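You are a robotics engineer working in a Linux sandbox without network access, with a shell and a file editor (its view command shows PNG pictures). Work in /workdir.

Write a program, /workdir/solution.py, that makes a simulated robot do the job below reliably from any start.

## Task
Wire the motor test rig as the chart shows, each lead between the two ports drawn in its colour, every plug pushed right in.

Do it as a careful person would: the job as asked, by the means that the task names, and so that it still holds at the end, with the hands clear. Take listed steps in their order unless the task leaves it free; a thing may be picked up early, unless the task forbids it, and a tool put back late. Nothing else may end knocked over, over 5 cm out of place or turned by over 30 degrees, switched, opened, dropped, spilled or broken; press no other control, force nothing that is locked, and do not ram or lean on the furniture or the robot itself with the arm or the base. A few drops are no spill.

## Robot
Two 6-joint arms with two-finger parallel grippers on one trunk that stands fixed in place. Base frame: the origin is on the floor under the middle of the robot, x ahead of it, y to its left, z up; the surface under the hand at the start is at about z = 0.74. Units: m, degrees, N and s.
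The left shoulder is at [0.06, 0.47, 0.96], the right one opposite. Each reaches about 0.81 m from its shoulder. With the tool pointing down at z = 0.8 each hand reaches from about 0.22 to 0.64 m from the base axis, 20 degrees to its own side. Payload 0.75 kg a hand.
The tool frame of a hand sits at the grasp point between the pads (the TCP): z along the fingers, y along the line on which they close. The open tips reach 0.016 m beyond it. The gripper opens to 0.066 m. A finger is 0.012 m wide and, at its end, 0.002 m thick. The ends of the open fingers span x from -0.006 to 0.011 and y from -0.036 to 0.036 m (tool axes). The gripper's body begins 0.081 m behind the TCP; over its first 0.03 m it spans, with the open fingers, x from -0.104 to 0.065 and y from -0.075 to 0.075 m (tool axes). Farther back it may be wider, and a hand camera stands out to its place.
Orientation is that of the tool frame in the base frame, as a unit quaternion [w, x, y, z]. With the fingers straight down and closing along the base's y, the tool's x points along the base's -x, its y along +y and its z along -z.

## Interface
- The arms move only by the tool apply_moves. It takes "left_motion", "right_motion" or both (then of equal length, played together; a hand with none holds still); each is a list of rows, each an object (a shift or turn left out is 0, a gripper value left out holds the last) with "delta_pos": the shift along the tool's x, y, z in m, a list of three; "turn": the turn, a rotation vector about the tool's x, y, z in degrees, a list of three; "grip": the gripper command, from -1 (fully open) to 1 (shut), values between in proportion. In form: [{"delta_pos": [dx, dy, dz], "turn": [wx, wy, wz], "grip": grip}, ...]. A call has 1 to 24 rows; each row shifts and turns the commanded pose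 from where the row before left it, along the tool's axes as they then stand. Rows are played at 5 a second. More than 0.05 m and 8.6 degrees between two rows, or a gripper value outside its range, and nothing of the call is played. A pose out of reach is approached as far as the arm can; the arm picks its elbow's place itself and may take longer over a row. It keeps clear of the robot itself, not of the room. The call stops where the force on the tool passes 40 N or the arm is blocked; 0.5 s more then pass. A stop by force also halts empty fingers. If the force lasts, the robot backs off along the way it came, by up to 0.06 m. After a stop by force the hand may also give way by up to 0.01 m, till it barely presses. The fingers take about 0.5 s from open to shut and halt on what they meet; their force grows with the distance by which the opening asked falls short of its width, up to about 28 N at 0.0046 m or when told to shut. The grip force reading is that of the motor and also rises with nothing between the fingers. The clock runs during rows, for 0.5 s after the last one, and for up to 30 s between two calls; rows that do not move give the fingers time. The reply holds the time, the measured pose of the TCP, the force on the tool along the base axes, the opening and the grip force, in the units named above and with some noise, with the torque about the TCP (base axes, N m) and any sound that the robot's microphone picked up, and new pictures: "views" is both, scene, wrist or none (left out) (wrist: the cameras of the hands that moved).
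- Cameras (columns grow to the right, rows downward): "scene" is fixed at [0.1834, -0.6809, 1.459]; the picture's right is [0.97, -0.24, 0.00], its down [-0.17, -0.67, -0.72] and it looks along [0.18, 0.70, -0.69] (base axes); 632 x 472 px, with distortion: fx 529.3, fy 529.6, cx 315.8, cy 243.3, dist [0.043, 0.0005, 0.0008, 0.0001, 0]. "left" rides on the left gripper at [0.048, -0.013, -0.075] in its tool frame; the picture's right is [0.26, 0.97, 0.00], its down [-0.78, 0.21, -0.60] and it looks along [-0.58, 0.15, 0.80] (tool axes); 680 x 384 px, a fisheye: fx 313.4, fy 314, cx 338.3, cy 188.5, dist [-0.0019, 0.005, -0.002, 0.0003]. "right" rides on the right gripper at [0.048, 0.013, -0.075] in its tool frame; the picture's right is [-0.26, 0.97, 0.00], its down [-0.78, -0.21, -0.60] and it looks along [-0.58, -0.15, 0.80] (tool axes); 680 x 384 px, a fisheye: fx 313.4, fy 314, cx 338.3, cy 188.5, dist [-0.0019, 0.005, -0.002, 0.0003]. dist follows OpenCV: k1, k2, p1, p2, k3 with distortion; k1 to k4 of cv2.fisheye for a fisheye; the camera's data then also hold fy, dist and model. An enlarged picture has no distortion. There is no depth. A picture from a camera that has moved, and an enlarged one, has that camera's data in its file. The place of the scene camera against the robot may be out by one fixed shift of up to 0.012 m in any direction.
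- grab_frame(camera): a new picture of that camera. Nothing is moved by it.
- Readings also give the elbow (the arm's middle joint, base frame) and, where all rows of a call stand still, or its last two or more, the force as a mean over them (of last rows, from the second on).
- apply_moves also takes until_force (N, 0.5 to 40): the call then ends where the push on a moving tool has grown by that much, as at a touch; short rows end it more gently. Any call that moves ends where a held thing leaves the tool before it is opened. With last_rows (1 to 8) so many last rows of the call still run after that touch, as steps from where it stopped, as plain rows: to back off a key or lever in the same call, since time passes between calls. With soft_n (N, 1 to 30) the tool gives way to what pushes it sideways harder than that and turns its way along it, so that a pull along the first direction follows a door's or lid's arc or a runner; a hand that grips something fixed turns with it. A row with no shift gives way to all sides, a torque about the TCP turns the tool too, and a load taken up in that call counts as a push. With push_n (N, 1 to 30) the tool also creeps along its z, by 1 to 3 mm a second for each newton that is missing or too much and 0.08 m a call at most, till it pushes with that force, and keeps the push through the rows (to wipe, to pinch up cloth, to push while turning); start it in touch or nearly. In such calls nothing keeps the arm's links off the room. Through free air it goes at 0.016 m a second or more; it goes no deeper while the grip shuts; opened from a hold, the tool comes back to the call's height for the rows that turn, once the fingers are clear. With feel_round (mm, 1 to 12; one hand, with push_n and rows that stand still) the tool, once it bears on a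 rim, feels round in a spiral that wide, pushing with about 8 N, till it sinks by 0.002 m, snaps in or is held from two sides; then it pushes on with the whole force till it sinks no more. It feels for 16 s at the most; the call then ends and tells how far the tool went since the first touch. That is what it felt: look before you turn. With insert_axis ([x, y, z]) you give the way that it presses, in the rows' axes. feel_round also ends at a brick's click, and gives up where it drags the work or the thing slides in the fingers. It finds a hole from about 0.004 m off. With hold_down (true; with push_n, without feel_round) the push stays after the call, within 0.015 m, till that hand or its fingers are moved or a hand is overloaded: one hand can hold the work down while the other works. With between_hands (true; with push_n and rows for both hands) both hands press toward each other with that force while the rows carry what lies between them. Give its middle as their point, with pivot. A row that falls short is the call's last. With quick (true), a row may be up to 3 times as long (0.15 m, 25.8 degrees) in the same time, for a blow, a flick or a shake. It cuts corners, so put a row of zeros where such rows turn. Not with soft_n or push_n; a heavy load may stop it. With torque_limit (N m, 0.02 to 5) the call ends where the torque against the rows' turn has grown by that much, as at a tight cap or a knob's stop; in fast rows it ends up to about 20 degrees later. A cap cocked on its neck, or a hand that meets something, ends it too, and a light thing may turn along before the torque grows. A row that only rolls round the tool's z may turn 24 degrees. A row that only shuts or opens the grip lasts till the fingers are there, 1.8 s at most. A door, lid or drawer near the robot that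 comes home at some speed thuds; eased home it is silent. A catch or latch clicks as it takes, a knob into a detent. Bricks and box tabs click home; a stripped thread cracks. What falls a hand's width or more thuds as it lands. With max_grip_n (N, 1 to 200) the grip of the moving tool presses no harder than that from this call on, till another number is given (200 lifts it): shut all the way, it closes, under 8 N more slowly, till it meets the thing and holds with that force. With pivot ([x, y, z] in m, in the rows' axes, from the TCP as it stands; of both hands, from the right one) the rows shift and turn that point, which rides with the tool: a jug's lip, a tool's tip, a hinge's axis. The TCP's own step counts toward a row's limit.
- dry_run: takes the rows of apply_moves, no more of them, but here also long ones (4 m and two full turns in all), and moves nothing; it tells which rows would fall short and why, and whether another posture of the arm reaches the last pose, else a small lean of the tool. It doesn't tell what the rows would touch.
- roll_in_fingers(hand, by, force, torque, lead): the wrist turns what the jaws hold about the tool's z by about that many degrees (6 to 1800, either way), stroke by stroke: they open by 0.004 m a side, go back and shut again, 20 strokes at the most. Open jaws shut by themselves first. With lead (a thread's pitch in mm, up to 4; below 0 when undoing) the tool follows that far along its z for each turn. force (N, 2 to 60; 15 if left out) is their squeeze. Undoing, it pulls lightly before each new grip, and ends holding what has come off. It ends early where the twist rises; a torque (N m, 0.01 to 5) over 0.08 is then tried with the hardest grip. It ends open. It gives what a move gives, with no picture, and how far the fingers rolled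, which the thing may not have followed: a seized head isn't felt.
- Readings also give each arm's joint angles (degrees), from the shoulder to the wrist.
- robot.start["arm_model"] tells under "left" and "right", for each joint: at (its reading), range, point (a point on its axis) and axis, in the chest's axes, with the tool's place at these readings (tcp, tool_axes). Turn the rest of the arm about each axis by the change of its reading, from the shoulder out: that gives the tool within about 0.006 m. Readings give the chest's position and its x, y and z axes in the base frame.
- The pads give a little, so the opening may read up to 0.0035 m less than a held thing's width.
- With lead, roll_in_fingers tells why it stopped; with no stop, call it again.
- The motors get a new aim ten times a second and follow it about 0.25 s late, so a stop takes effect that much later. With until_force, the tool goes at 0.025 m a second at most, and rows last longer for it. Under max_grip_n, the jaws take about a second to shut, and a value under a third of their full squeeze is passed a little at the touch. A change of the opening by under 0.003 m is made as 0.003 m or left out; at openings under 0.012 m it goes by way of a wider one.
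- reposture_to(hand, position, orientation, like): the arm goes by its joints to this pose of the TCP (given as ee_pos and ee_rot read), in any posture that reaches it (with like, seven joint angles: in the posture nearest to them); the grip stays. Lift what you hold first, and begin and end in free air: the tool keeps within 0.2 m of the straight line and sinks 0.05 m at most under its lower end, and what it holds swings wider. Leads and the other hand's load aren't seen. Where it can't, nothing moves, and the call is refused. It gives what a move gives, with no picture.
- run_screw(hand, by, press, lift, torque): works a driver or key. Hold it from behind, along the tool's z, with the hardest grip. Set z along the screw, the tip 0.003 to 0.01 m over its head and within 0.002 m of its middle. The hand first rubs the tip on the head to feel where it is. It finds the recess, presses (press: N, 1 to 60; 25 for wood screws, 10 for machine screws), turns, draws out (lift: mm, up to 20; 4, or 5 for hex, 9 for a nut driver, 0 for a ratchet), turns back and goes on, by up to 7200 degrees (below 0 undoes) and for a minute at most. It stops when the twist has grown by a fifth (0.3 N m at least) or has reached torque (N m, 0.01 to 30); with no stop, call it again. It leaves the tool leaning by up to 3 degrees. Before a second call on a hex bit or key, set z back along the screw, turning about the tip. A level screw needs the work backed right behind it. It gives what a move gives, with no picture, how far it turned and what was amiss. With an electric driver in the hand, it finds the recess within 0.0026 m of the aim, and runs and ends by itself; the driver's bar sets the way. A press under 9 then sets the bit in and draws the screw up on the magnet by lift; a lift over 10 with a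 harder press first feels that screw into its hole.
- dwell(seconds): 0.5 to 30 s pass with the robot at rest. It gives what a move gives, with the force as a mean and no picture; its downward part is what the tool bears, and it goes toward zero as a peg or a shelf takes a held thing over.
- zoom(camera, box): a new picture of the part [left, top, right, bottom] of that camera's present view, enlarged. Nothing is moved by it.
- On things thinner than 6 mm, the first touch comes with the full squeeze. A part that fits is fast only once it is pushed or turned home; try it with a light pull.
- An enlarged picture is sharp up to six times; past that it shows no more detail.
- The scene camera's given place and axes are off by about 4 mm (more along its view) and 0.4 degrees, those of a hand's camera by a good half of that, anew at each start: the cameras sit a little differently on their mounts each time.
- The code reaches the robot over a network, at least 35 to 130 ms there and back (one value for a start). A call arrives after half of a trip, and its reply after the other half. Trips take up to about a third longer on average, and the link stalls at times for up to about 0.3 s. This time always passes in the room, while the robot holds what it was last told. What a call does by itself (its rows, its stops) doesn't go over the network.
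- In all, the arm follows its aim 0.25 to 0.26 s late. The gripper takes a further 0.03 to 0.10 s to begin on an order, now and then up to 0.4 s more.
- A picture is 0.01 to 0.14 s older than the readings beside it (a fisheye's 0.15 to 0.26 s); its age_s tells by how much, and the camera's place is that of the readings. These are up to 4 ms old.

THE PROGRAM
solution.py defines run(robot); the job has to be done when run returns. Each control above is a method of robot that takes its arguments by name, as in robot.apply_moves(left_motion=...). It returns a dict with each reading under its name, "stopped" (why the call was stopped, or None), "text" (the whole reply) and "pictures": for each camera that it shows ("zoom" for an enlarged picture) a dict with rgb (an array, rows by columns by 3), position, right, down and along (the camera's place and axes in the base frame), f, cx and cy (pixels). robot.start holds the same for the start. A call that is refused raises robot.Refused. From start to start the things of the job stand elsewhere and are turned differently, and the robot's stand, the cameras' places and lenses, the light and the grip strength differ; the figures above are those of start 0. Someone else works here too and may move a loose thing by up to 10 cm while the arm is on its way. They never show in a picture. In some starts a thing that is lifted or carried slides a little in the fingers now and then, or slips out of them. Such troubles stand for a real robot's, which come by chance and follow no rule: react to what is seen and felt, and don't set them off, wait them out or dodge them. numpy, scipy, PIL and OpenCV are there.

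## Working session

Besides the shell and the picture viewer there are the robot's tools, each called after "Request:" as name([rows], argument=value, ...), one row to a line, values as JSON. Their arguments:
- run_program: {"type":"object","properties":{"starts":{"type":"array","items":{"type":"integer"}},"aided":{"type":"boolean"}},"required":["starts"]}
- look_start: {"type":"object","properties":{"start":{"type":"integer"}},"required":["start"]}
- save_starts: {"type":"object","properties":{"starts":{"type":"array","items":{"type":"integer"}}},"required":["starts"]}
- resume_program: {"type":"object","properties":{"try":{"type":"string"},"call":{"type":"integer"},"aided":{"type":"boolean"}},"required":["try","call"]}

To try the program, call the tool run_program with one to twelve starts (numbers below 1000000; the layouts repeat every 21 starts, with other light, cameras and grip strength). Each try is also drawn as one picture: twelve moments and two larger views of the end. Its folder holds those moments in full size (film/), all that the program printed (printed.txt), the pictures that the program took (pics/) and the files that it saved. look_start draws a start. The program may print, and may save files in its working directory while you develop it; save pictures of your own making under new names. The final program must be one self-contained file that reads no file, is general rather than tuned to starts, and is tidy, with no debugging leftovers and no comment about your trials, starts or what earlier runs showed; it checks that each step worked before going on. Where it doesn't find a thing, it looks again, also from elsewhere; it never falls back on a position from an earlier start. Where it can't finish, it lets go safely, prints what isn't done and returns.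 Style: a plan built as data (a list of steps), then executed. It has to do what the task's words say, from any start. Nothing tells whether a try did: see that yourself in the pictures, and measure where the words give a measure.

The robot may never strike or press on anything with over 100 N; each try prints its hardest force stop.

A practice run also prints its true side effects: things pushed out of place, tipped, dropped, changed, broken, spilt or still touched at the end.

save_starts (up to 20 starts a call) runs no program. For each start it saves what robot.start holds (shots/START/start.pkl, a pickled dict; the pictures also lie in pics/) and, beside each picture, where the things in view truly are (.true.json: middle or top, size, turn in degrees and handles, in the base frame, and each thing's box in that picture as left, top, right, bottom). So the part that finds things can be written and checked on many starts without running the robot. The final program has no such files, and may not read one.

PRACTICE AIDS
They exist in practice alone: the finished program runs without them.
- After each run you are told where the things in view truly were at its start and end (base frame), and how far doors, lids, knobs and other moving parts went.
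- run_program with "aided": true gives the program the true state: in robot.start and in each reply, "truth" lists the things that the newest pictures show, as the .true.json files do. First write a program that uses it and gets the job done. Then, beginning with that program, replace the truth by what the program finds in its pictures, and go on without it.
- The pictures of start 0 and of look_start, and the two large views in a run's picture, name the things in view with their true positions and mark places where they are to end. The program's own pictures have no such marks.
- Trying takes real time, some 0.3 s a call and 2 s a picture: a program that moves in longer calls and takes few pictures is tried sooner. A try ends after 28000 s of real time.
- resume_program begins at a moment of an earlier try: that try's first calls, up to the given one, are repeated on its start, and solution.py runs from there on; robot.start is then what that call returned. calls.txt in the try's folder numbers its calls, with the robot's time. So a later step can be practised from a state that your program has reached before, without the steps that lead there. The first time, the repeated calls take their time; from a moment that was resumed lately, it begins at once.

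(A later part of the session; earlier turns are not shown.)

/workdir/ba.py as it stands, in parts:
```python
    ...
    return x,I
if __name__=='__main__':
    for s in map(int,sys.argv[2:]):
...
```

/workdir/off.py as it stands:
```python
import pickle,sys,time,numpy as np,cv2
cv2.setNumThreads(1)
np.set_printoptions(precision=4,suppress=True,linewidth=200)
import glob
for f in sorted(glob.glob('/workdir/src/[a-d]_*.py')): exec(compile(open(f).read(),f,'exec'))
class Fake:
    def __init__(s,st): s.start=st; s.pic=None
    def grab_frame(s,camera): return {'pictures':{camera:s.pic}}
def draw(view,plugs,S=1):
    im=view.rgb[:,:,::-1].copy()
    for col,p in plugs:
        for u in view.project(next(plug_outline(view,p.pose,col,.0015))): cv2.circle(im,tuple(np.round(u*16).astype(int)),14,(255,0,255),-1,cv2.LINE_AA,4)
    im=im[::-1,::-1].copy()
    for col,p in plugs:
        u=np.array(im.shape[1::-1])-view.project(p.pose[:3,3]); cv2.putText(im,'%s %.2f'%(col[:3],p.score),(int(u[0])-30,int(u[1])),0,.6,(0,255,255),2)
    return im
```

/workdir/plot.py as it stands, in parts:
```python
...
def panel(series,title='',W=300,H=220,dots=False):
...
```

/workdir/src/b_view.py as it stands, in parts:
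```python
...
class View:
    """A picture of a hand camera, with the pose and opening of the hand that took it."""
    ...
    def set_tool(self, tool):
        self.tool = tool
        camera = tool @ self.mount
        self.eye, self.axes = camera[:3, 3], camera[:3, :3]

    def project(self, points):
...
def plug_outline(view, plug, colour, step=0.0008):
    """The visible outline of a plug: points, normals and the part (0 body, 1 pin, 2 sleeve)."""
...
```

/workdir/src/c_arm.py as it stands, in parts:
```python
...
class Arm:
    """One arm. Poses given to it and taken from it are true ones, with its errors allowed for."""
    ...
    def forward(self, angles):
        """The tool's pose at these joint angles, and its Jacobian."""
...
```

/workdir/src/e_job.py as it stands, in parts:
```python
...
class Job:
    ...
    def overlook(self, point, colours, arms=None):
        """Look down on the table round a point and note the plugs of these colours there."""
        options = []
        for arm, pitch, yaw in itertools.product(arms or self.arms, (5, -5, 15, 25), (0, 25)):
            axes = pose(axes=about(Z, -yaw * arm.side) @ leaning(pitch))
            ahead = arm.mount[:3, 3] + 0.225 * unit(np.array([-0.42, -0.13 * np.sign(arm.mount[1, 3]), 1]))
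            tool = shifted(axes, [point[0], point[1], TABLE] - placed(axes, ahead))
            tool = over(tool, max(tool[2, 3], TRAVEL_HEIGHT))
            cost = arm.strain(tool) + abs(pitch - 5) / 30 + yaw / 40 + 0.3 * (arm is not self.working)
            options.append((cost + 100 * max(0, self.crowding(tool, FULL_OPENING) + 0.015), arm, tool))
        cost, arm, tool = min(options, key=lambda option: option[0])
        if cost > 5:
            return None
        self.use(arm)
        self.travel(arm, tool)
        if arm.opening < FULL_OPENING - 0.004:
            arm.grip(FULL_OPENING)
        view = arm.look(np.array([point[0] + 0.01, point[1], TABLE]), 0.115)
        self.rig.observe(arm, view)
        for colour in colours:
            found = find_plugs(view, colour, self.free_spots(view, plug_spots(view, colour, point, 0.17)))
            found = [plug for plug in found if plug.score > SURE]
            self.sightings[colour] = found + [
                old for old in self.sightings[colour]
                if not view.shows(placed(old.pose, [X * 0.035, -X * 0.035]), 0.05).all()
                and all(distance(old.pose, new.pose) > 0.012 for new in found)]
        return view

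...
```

View /workdir/runs/009_start3/film.png

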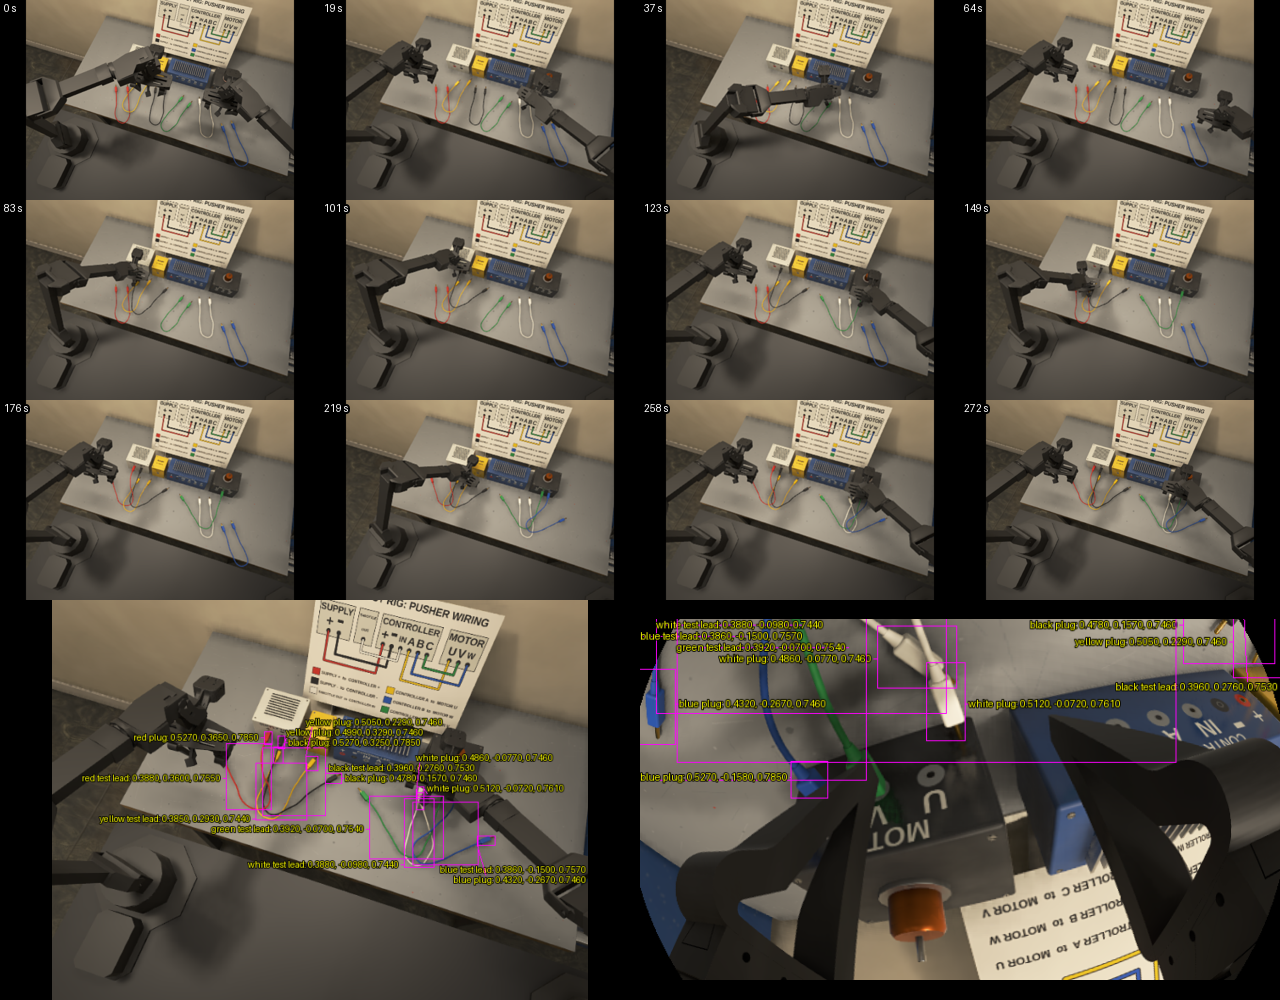

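```bash
cd /workdir; cat > rec.py <<'EOF'
from off import *
from plot import grid as G, panel
def load(run):
    f=glob.glob(f'/workdir/runs/{run}*/rec.pkl')[0]; return pickle.load(open(f,'rb'))
def view_of(r):
    p=dict(rgb=cv2.imdecode(r['rgb'],1),f=r['focal'][0],fy=r['focal'][1],cx=r['middle'][0],cy=r['middle'][1])
    if r['lens'] is not None: p.update(model='fisheye',dist=r['lens'])
    v=View(p,r['tool'],r['mount'],r['opening']); v.rec=r; return v
def dots(im,v,pts,col,rad=14):
    for u in v.project(pts): cv2.circle(im,tuple(np.clip(np.round(u*16),-1e5,1e5).astype(int).tolist()),rad,col,-1,cv2.LINE_AA,4)
def overlay(r,i=None,gamma=.75,marks=True):
    v=view_of(r); im=((v.rgb[:,:,::-1]/255.)**gamma*255).astype(np.uint8); txt=[]
    for colour,tool,guess,spread,p,score,by in r['fits'] if marks else []:
        if score<.55 and by=='find_plugs': continue
        v.set_tool(tool); dots(im,v,next(plug_outline(v,p,colour,.0015)),(255,0,255),20); txt.append((v.project(p[:3,3]),'%s%.2f'%(colour[0],score)))
    for tool,c,axes,res in r['rings'] if marks else []:
        v.set_tool(tool); t=np.linspace(0,6.28,24); circ=(np.outer(np.cos(t),axes[:,1])+np.outer(np.sin(t),axes[:,2]))*.008
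        dots(im,v,(res[0] if res else c)+circ,(0,255,0) if res else (0,0,255),20)
    im=im[::-1,::-1].copy()
    for u,s in txt: u=np.array(im.shape[1::-1])-u; cv2.putText(im,s,(int(u[0])-30,int(u[1])),0,.9,(0,255,255),2)
    cv2.putText(im,f"{i} {r['arm'][0]} {r['by']}",(5,30),0,1.1,(0,255,255),2)
    return im
def show(run,idx,cols=4,scale=.5,marks=True,out='v/a.png'):
    st,R,M=load(run); G([cv2.resize(overlay(R[i],i,marks=marks),None,fx=scale,fy=scale,interpolation=cv2.INTER_AREA) for i in idx if i<len(R)],cols,out)
if __name__=='__main__':
    idx=[j for a in sys.argv[4].split(',') for j in (range(int(a.split(':')[0]),int(a.split(':')[1])+1) if ':' in a else [int(a)])]
    show(sys.argv[1],idx,int(sys.argv[2]),float(sys.argv[3]),len(sys.argv)<6)
EOF
cat > t.py <<'EOF'
from rec import *
E=[];T=[];D=[];Q=[]
for run in('009_start0','009_start3'):
    st,R,M=load(run); A={h:Arm(Fake(st),h) for h in('left','right')}
    for m in M:
        if m['reply']['stopped']: continue
        h=m['arm']; E.append(m['q']-m['qc']); T.append(A[h].forward(m['q'])[1].T@np.r_[m['reply'][h+'_contact_force'],m['reply'][h+'_wrist_torque']]); D.append(m['rising']); Q.append(m['q'])
E,T,D,Q=map(np.array,(E,T,D,Q))
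G([panel([(np.degrees(E[D[:,j]==k,j]),T[D[:,j]==k,j]) for k in(0,1)],f'j{j}',W=420,H=260,dots=True) for j in range(6)],3,'v/b.png')
for j in range(6):
    big=np.abs(T[:,j])>np.percentile(np.abs(T[:,j]),85); print(j,np.polyfit(T[big,j],E[big,j],1),1/np.polyfit(T[big,j],E[big,j],1)[0],1/np.polyfit(T[:,j],E[:,j],1)[0])
EOF
python3 t.py; python3 rec.py 009_start0 4 .52 18:25,47,50,52,63
```

```text
0 [0.0058 0.003 ] 172.86269113867974 173.4127129344884
1 [0.0069 0.0068] 144.84764273272833 175.6019781792047
2 [0.0018 0.0069] 553.5334063343073 436.1730592293765
3 [0.012  0.0024] 83.54629225743659 69.80665521094956
4 [ 0.0047 -0.0049] 212.8533856773295 276.26716774536914
5 [ 0.0717 -0.0001] 13.949574503320436 16.59128117844465
```

View /workdir/v/a.png

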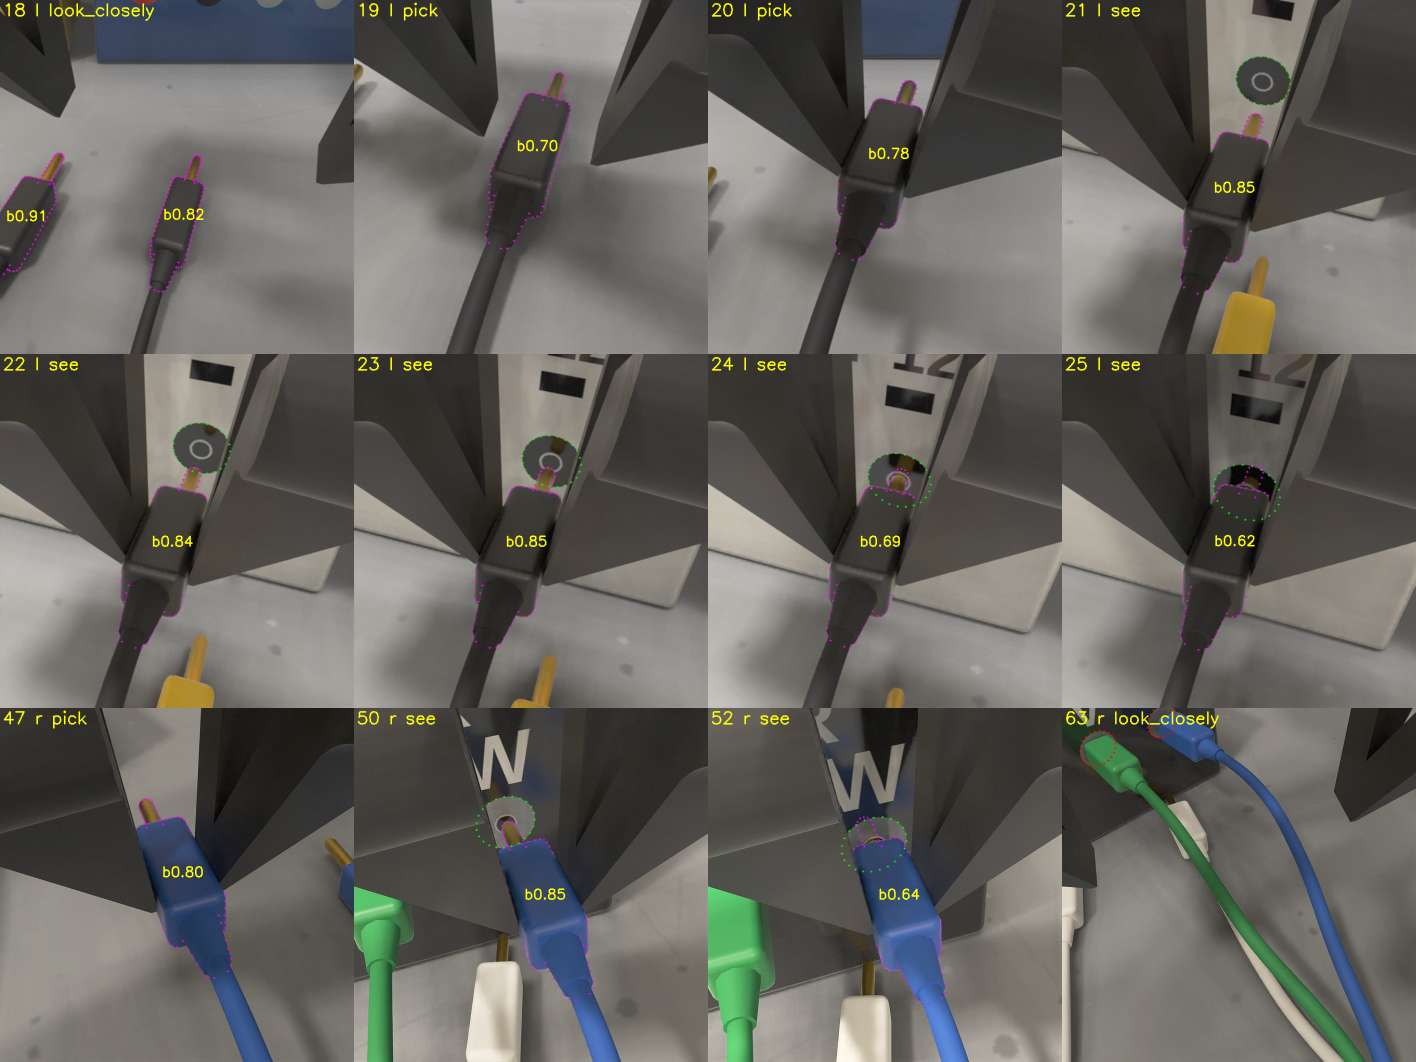

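View /workdir/v/b.png

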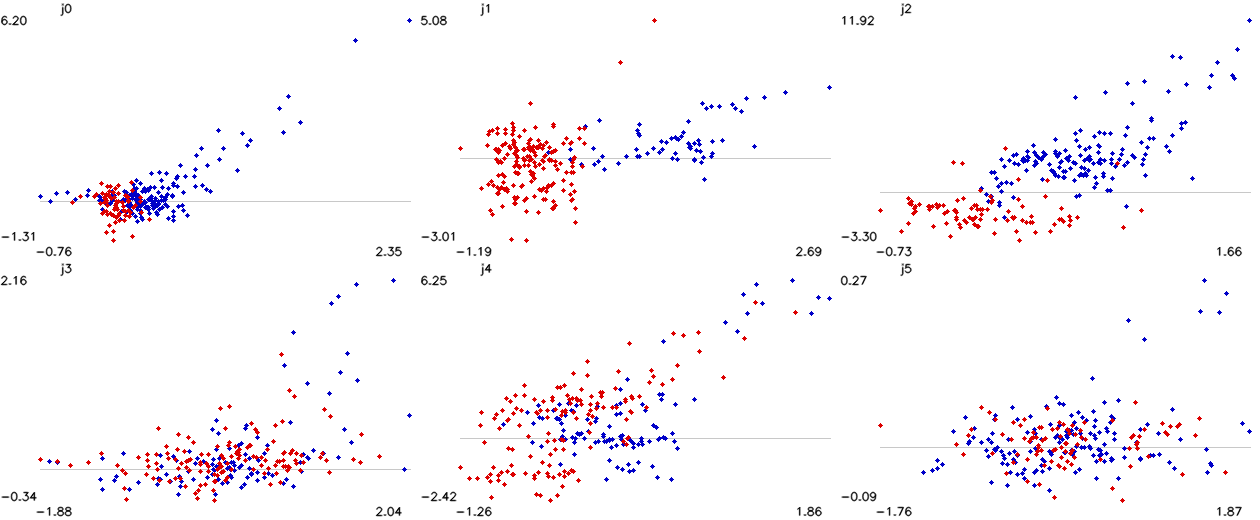

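```bash
cd /workdir; python3 rec.py 009_start3 4 .52 55:66; python3 - <<'EOF'
from rec import *
import re
for run in('009_start0','009_start3'):
    st,R,M=load(run)
    print({k for m in M for k in m['reply']})
    print({l[:150] for m in M for l in m['reply']['text'].split('\n') if not re.match('(left|right|chest|time)',l)})
for m in M:
    if 62<m['pic']<67: print(m['pic'],m['n'],np.degrees(m['q']-m['q0']).round(1),np.degrees(m['q']-m['qc']).round(1),m['rising']*1,np.degrees(m['bias'][:,1]).round(2))
EOF
```

```text
{'left_ee_pos', 'right_finger_gap', 'left_joint angles', 'right_joint angles', 'left_ee_rot', 'right_contact_force', 'right_wrist_torque', 'right_mean force', 'left_contact_force', 'stopped in row 6 (left hand)', 'stopped in row 7 (left hand)', 'right_elbow', "right joints allow a turn about the tool's z of", 'left_finger_gap', 'chest position', 'stopped in row 7 (right hand)', 'heard', 'time', 'chest axes', 'stopped in row 13 (left hand)', 'left_finger_force', 'right_ee_rot', 'left_mean force', 'left_wrist_torque', 'text', 'right_ee_pos', "left joints allow a turn about the tool's z of", 'stops so far', 'stopped', 'left_elbow', 'right_finger_force'}
{'stopped in row 13 (left hand): the force on the tool passed its limit at 40 N (the readings are from after the stop); the commanded pose is now the me', 'stops so far: 1, the hardest at 40 N', 'stops so far: 4, the hardest at 40 N', 'stopped in row 7 (left hand): the force on the tool passed its limit at 40 N (the readings are from after the stop); the commanded pose is now the mea', 'heard: snap', 'stops so far: 3, the hardest at 40 N', 'stops so far: 2, the hardest at 40 N', 'stopped in row 7 (right hand): the force on the tool passed its limit at 40 N (the readings are from after the stop); the commanded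 pose is now the me', 'stopped in row 6 (left hand): the force on the tool passed its limit at 40 N (the readings are from after the stop); the commanded pose is now the mea', 'stops so far: 5, the hardest at 40 N'}
{'left_ee_pos', 'right_finger_gap', 'left_joint angles', 'right_joint angles', 'left_ee_rot', 'stopped in row 5 (right hand)', 'right_contact_force', 'right_wrist_torque', 'right_mean force', 'left_contact_force', 'stopped in row 6 (left hand)', 'stopped in row 13 (right hand)', 'right_elbow', "right joints allow a turn about the tool's z of", 'left_finger_gap', 'chest position', 'heard', 'time', 'chest axes', 'left_finger_force', 'right_ee_rot', 'left_mean force', 'left_wrist_torque', 'text', 'right_ee_pos', "left joints allow a turn about the tool's z of", 'stopped in row 6 (right hand)', 'stops so far', 'stopped', 'left_elbow', 'right_finger_force'}
{'stops so far: 4, the hardest at 42 N', 'stops so far: 3, the hardest at 42 N', 'stopped in row 6 (left hand): the force on the tool passed its limit at 42 N (the readings are from after the stop); the commanded pose is now the mea', 'stops so far: 1, the hardest at 40 N', 'stopped in row 5 (right hand): the force on the tool passed its limit at 40 N (the readings are from after the stop); the commanded pose is now the me', 'stopped in row 6 (right hand): the force on the tool passed its limit at 40 N (the readings are from after the stop); the commanded pose is now the me', 'heard: snap', 'stops so far: 5, the hardest at 42 N', 'stopped in row 13 (right hand): the force on the tool passed its limit at 40 N (the readings are from after the stop); the commanded pose is now the m', 'stops so far: 2, the hardest at 40 N', 'stopped in row 6 (left hand): the force on the tool passed its limit at 40 N (the readings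 are from after the stop); the commanded pose is now the mea'}
63 6 [-5.9 -8.8 14.2  0.1 -6.5 13. ] [-0.2 -0.8 -0.5  0.   0.3 -0.1] [0 1 1 0 0 1] [-0.69 -0.69]
63 2 [-0.7  1.6 -2.6  0.6  0.8 -1.2] [ 0.  -0.7  0.1 -0.4 -0.2  0.4] [0 1 0 1 1 0] [-0.69 -0.69]
64 2 [-0.5  1.2 -2.3  0.4  1.5 -1. ] [ 0.1 -0.8  0.3 -0.2 -0.1  0.5] [0 1 0 1 1 0] [-0.69 -0.69]
65 2 [-0.3  0.7 -1.5 -0.5  0.6 -0.9] [ 0.2 -0.8  0.4 -0.4 -0.1  0.2] [0 1 0 0 1 0] [-0.69 -0.69]
66 3 [-0.2  1.1 -2.4  1.1  1.6 -0.6] [ 0.5 -0.8  0.5 -0.3 -0.1  0.6] [0 1 0 1 1 0] [-0.69 -0.69]
66 3 [-0.1  0.5 -0.8  0.6  0.6 -0.6] [ 0.8 -0.9  0.8  0.1  0.1  0.5] [0 1 0 1 1 0] [-0.69 -0.69]
```

View /workdir/v/a.png

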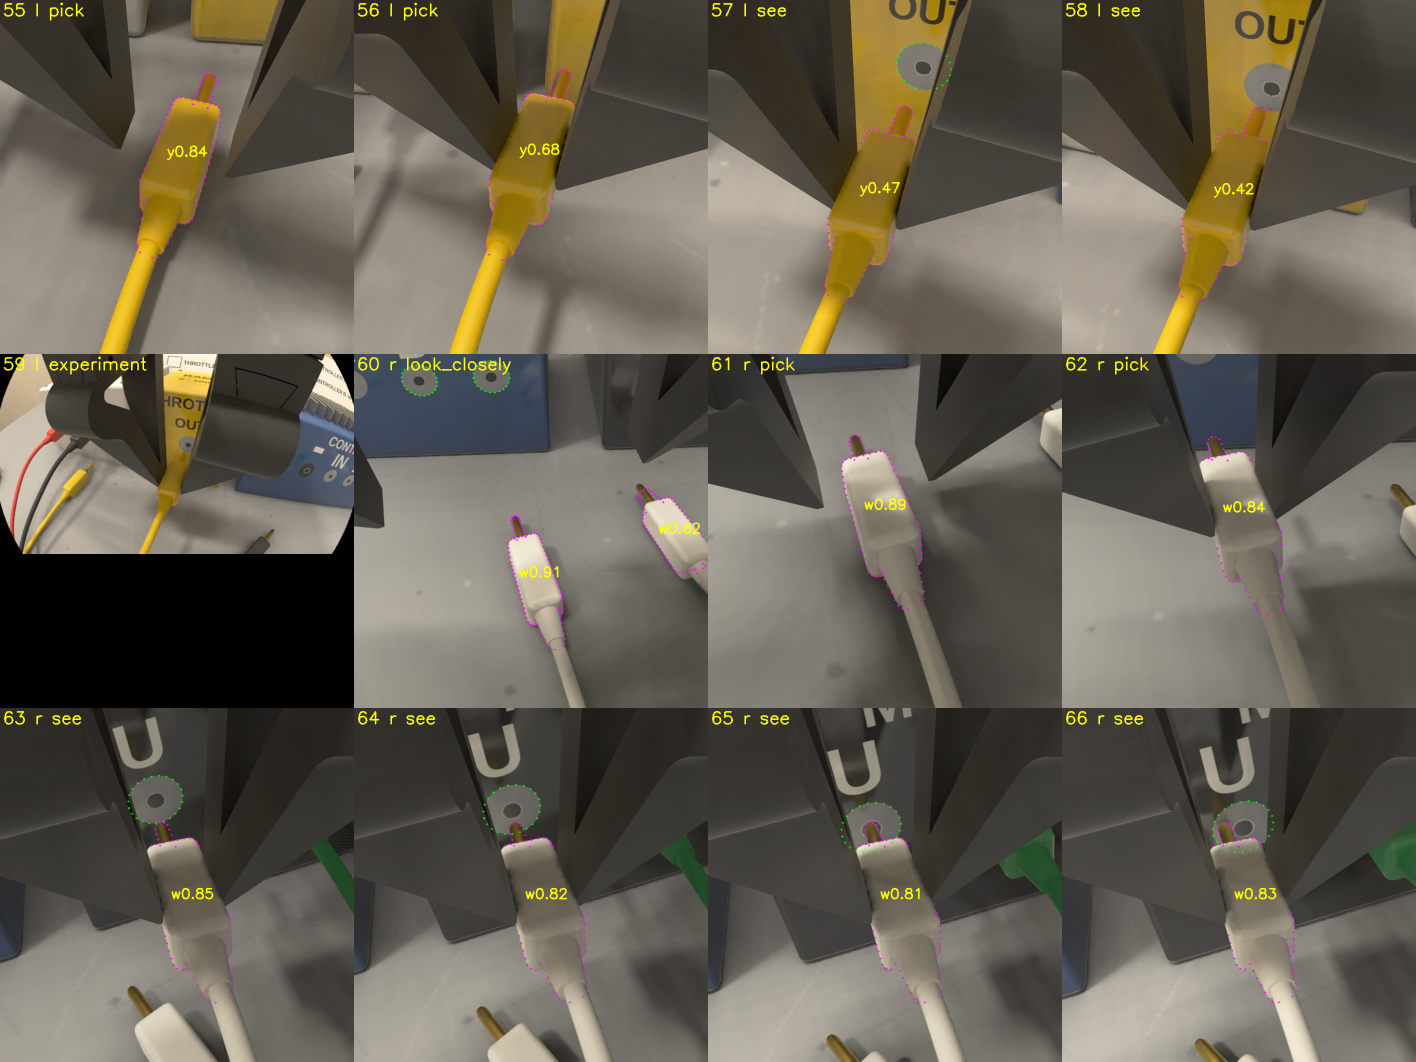

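```bash
cd /workdir && ls && wc -l src/* dev.py exp.py rec.py off.py && cat build.sh && cat src/a_base.py
```

```text
__pycache__
ba.py
ba2.py
build.sh
dev.py
exp.py
feat.pkl
feat2.pkl
fing.py
kin.py
lib0.py
lib1.py
mm.py
mont.py
o1
o2
off.py
pics
plot.py
rec.py
rig0.py
runs
shots
solution.py
src
start0
t.out
t.py
truth.py
v
vis0.py
vis1.py
vis2.py
  161 src/a_base.py
  395 src/b_view.py
  274 src/c_arm.py
  217 src/e_job.py
   35 dev.py
   37 exp.py
   27 rec.py
   16 off.py
 1162 total
#!/bin/bash
cd /workdir; cat src/[a-f]_*.py "$@" > solution.py; python3 -m py_compile solution.py && wc -l solution.py
"""Wire the motor test rig as its chart shows.

The hand cameras do all the seeing. The rings round the ports serve as landmarks, from
which the rig's place and the arms' joint errors are estimated together. Each plug is
found by its colour and outline, gripped by its body, measured in the fingers, lined up
with its port by sight and pushed home. Lengths are in m, angles in radians unless a
name or comment says degrees; a pose is a 4 x 4 matrix.
"""
import itertools
from dataclasses import dataclass

import cv2
import numpy as np

X, Y, Z = np.eye(3)
TABLE = 0.74
COLOURS = ("red", "black", "white", "yellow", "green", "blue")

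# The ports from left to right: name, distance to the right of the controller's middle,
# colour of the box.
PORTS = (
    ("SUPPLY +", -0.293, "white"), ("SUPPLY -", -0.253, "white"), ("THROTTLE OUT", -0.158, "yellow"),
    ("CONTROLLER +", -0.0825, "blue"), ("CONTROLLER -", -0.0495, "blue"), ("CONTROLLER IN", -0.0165, "blue"),
    ("CONTROLLER A", 0.0165, "blue"), ("CONTROLLER B", 0.0495, "blue"), ("CONTROLLER C", 0.0825, "blue"),
    ("MOTOR U", 0.165, "dark"), ("MOTOR V", 0.198, "dark"), ("MOTOR W", 0.231, "dark"),
)
PORT_ACROSS = np.array([port[1] for port in PORTS])
PORT_HEIGHT = TABLE + 0.045
RING_RADIUS = 0.008

# A plug's frame sits in the middle of its body, with x along the pin.
BODY_HALF_LENGTH = 0.014
BODY_HALF_WIDTH = 0.006
BODY_ROUNDING = 0.002
SLEEVE_LENGTH = 0.010

# Outline of a fingertip (tool frame, from the inner face of the +y finger): up the front
# edge, across the end, and up the outer rear edge.
FINGER_EDGES = np.array([
    [[-0.0161, 0.004, -0.024], [-0.0017, 0.0, 0.0158]],
    [[-0.0017, 0.0, 0.0158], [0.008, 0.0, 0.016]],
    [[0.008, 0.002, 0.016], [0.013, 0.013, -0.009]],
])
FULL_OPENING = 0.066


class Setback(Exception):
    """A step did not work; it may be tried again."""


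# ---------------------------------------------------------------- geometry

def unit(v):
    return v / np.linalg.norm(v, axis=-1, keepdims=True)


def ramp(x, zero, one):
    return np.clip((x - zero) / (one - zero), 0, 1)


def rotation(vector):
    return cv2.Rodrigues(np.asarray(vector, float))[0]


def rotation_vector(matrix):
    axis = 0.5 * np.array([matrix[2, 1] - matrix[1, 2], matrix[0, 2] - matrix[2, 0], matrix[1, 0] - matrix[0, 1]])
    sine, cosine = np.linalg.norm(axis), (np.trace(matrix) - 1) / 2
    if cosine < -0.99:
        return cv2.Rodrigues(np.ascontiguousarray(matrix))[0].ravel()
    return axis * np.arctan2(sine, cosine) / max(sine, 1e-15)


def about(axis, degrees):
    return rotation(axis * np.radians(degrees))


def pose(position=(0, 0, 0), axes=np.eye(3)):
    result = np.eye(4)
    result[:3, :3], result[:3, 3] = axes, position
    return result


def pose_from_reading(position, quaternion):
    sine = np.linalg.norm(quaternion[1:])
    angle = 2 * np.arctan2(sine, quaternion[0])
    return pose(position, rotation(np.array(quaternion[1:]) * angle / max(sine, 1e-15)))


def inverse(frame):
    return pose(-frame[:3, :3].T @ frame[:3, 3], frame[:3, :3].T)


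def placed(frame, points):
    return np.asarray(points) @ frame[:3, :3].T + frame[:3, 3]


def shifted(frame, shift):
    return pose(frame[:3, 3] + shift, frame[:3, :3])


def difference(target, frame):
    """Shift and turn (base axes) that take a frame to the target."""
    return np.r_[target[:3, 3] - frame[:3, 3], rotation_vector(target[:3, :3] @ frame[:3, :3].T)]


def nudged(frame, step):
    return pose(frame[:3, 3] + step[:3], rotation(step[3:]) @ frame[:3, :3])


def distance(a, b):
    return np.linalg.norm(a[:3, 3] - b[:3, 3])


def leaning(pitch):
    """Tool axes with the fingers down, leaning towards +x by so many degrees."""
    return about(Y, -pitch) @ np.diag([-1.0, 1.0, -1.0])


def grid(first, second, reach_first, reach_second, step):
    a, b = np.meshgrid(np.arange(-reach_first, reach_first + 1e-9, step),
                       np.arange(-reach_second, reach_second + 1e-9, step))
    return a.reshape(-1, 1) * first + b.reshape(-1, 1) * second


def outline(eye, corners, radius, step):
    """Silhouette of a rounded convex solid: points on it and their outward normals."""
    ahead = unit(corners.mean(0) - eye)
    side = unit(np.cross(ahead, [0.3, 0.5, 0.1]))
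    flat = (corners - eye) @ np.c_[side, np.cross(ahead, side)] / ((corners - eye) @ ahead)[:, None]
    hull = corners[cv2.convexHull(flat.astype(np.float32) * 1000, returnPoints=False)[:, 0]]
    following = np.roll(hull, -1, 0)
    sight = unit(hull - eye)
    normals = unit(np.cross(following - eye, hull - eye))
    before = np.roll(normals, 1, 0)
    round_corner = np.cross(sight, before)
    lengths = np.linalg.norm(np.cross(following - hull, sight), axis=1)
    bends = np.arccos(np.clip((normals * before).sum(1), -1, 1))
    points, outward = [], []
    for i in range(len(hull)):
        count = round(lengths[i] / step)
        t = (np.arange(count)[:, None] + 0.5) / max(count, 1)
        points.append(hull[i] + t * (following[i] - hull[i]))
        outward.append(np.tile(normals[i], (count, 1)))
        count = round(1.5 * bends[i] * radius / step)
        t = (np.arange(count)[:, None] + 0.5) / max(count, 1) * bends[i]
        points.append(np.tile(hull[i], (count, 1)))
        outward.append(before[i] * np.cos(t) + round_corner[i] * np.sin(t))
    outward = np.concatenate(outward)
    return np.concatenate(points) + outward * radius, outward


def robust_solution(rows, offsets, weights, scale, prior, prior_offset):
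    """Least squares that gives little weight to offsets more than `scale` off the fit."""
    solution = np.zeros(rows.shape[1])
    for widen in (4, 2, 1, 1, 1, 1):
        kept = weights / (1 + ((offsets - rows @ solution) / (scale * widen)) ** 2) ** 2
        information = rows.T @ (rows * kept[:, None])
        solution = np.linalg.solve(information + prior, rows.T @ (kept * offsets) + prior @ prior_offset)
    return solution, information
```

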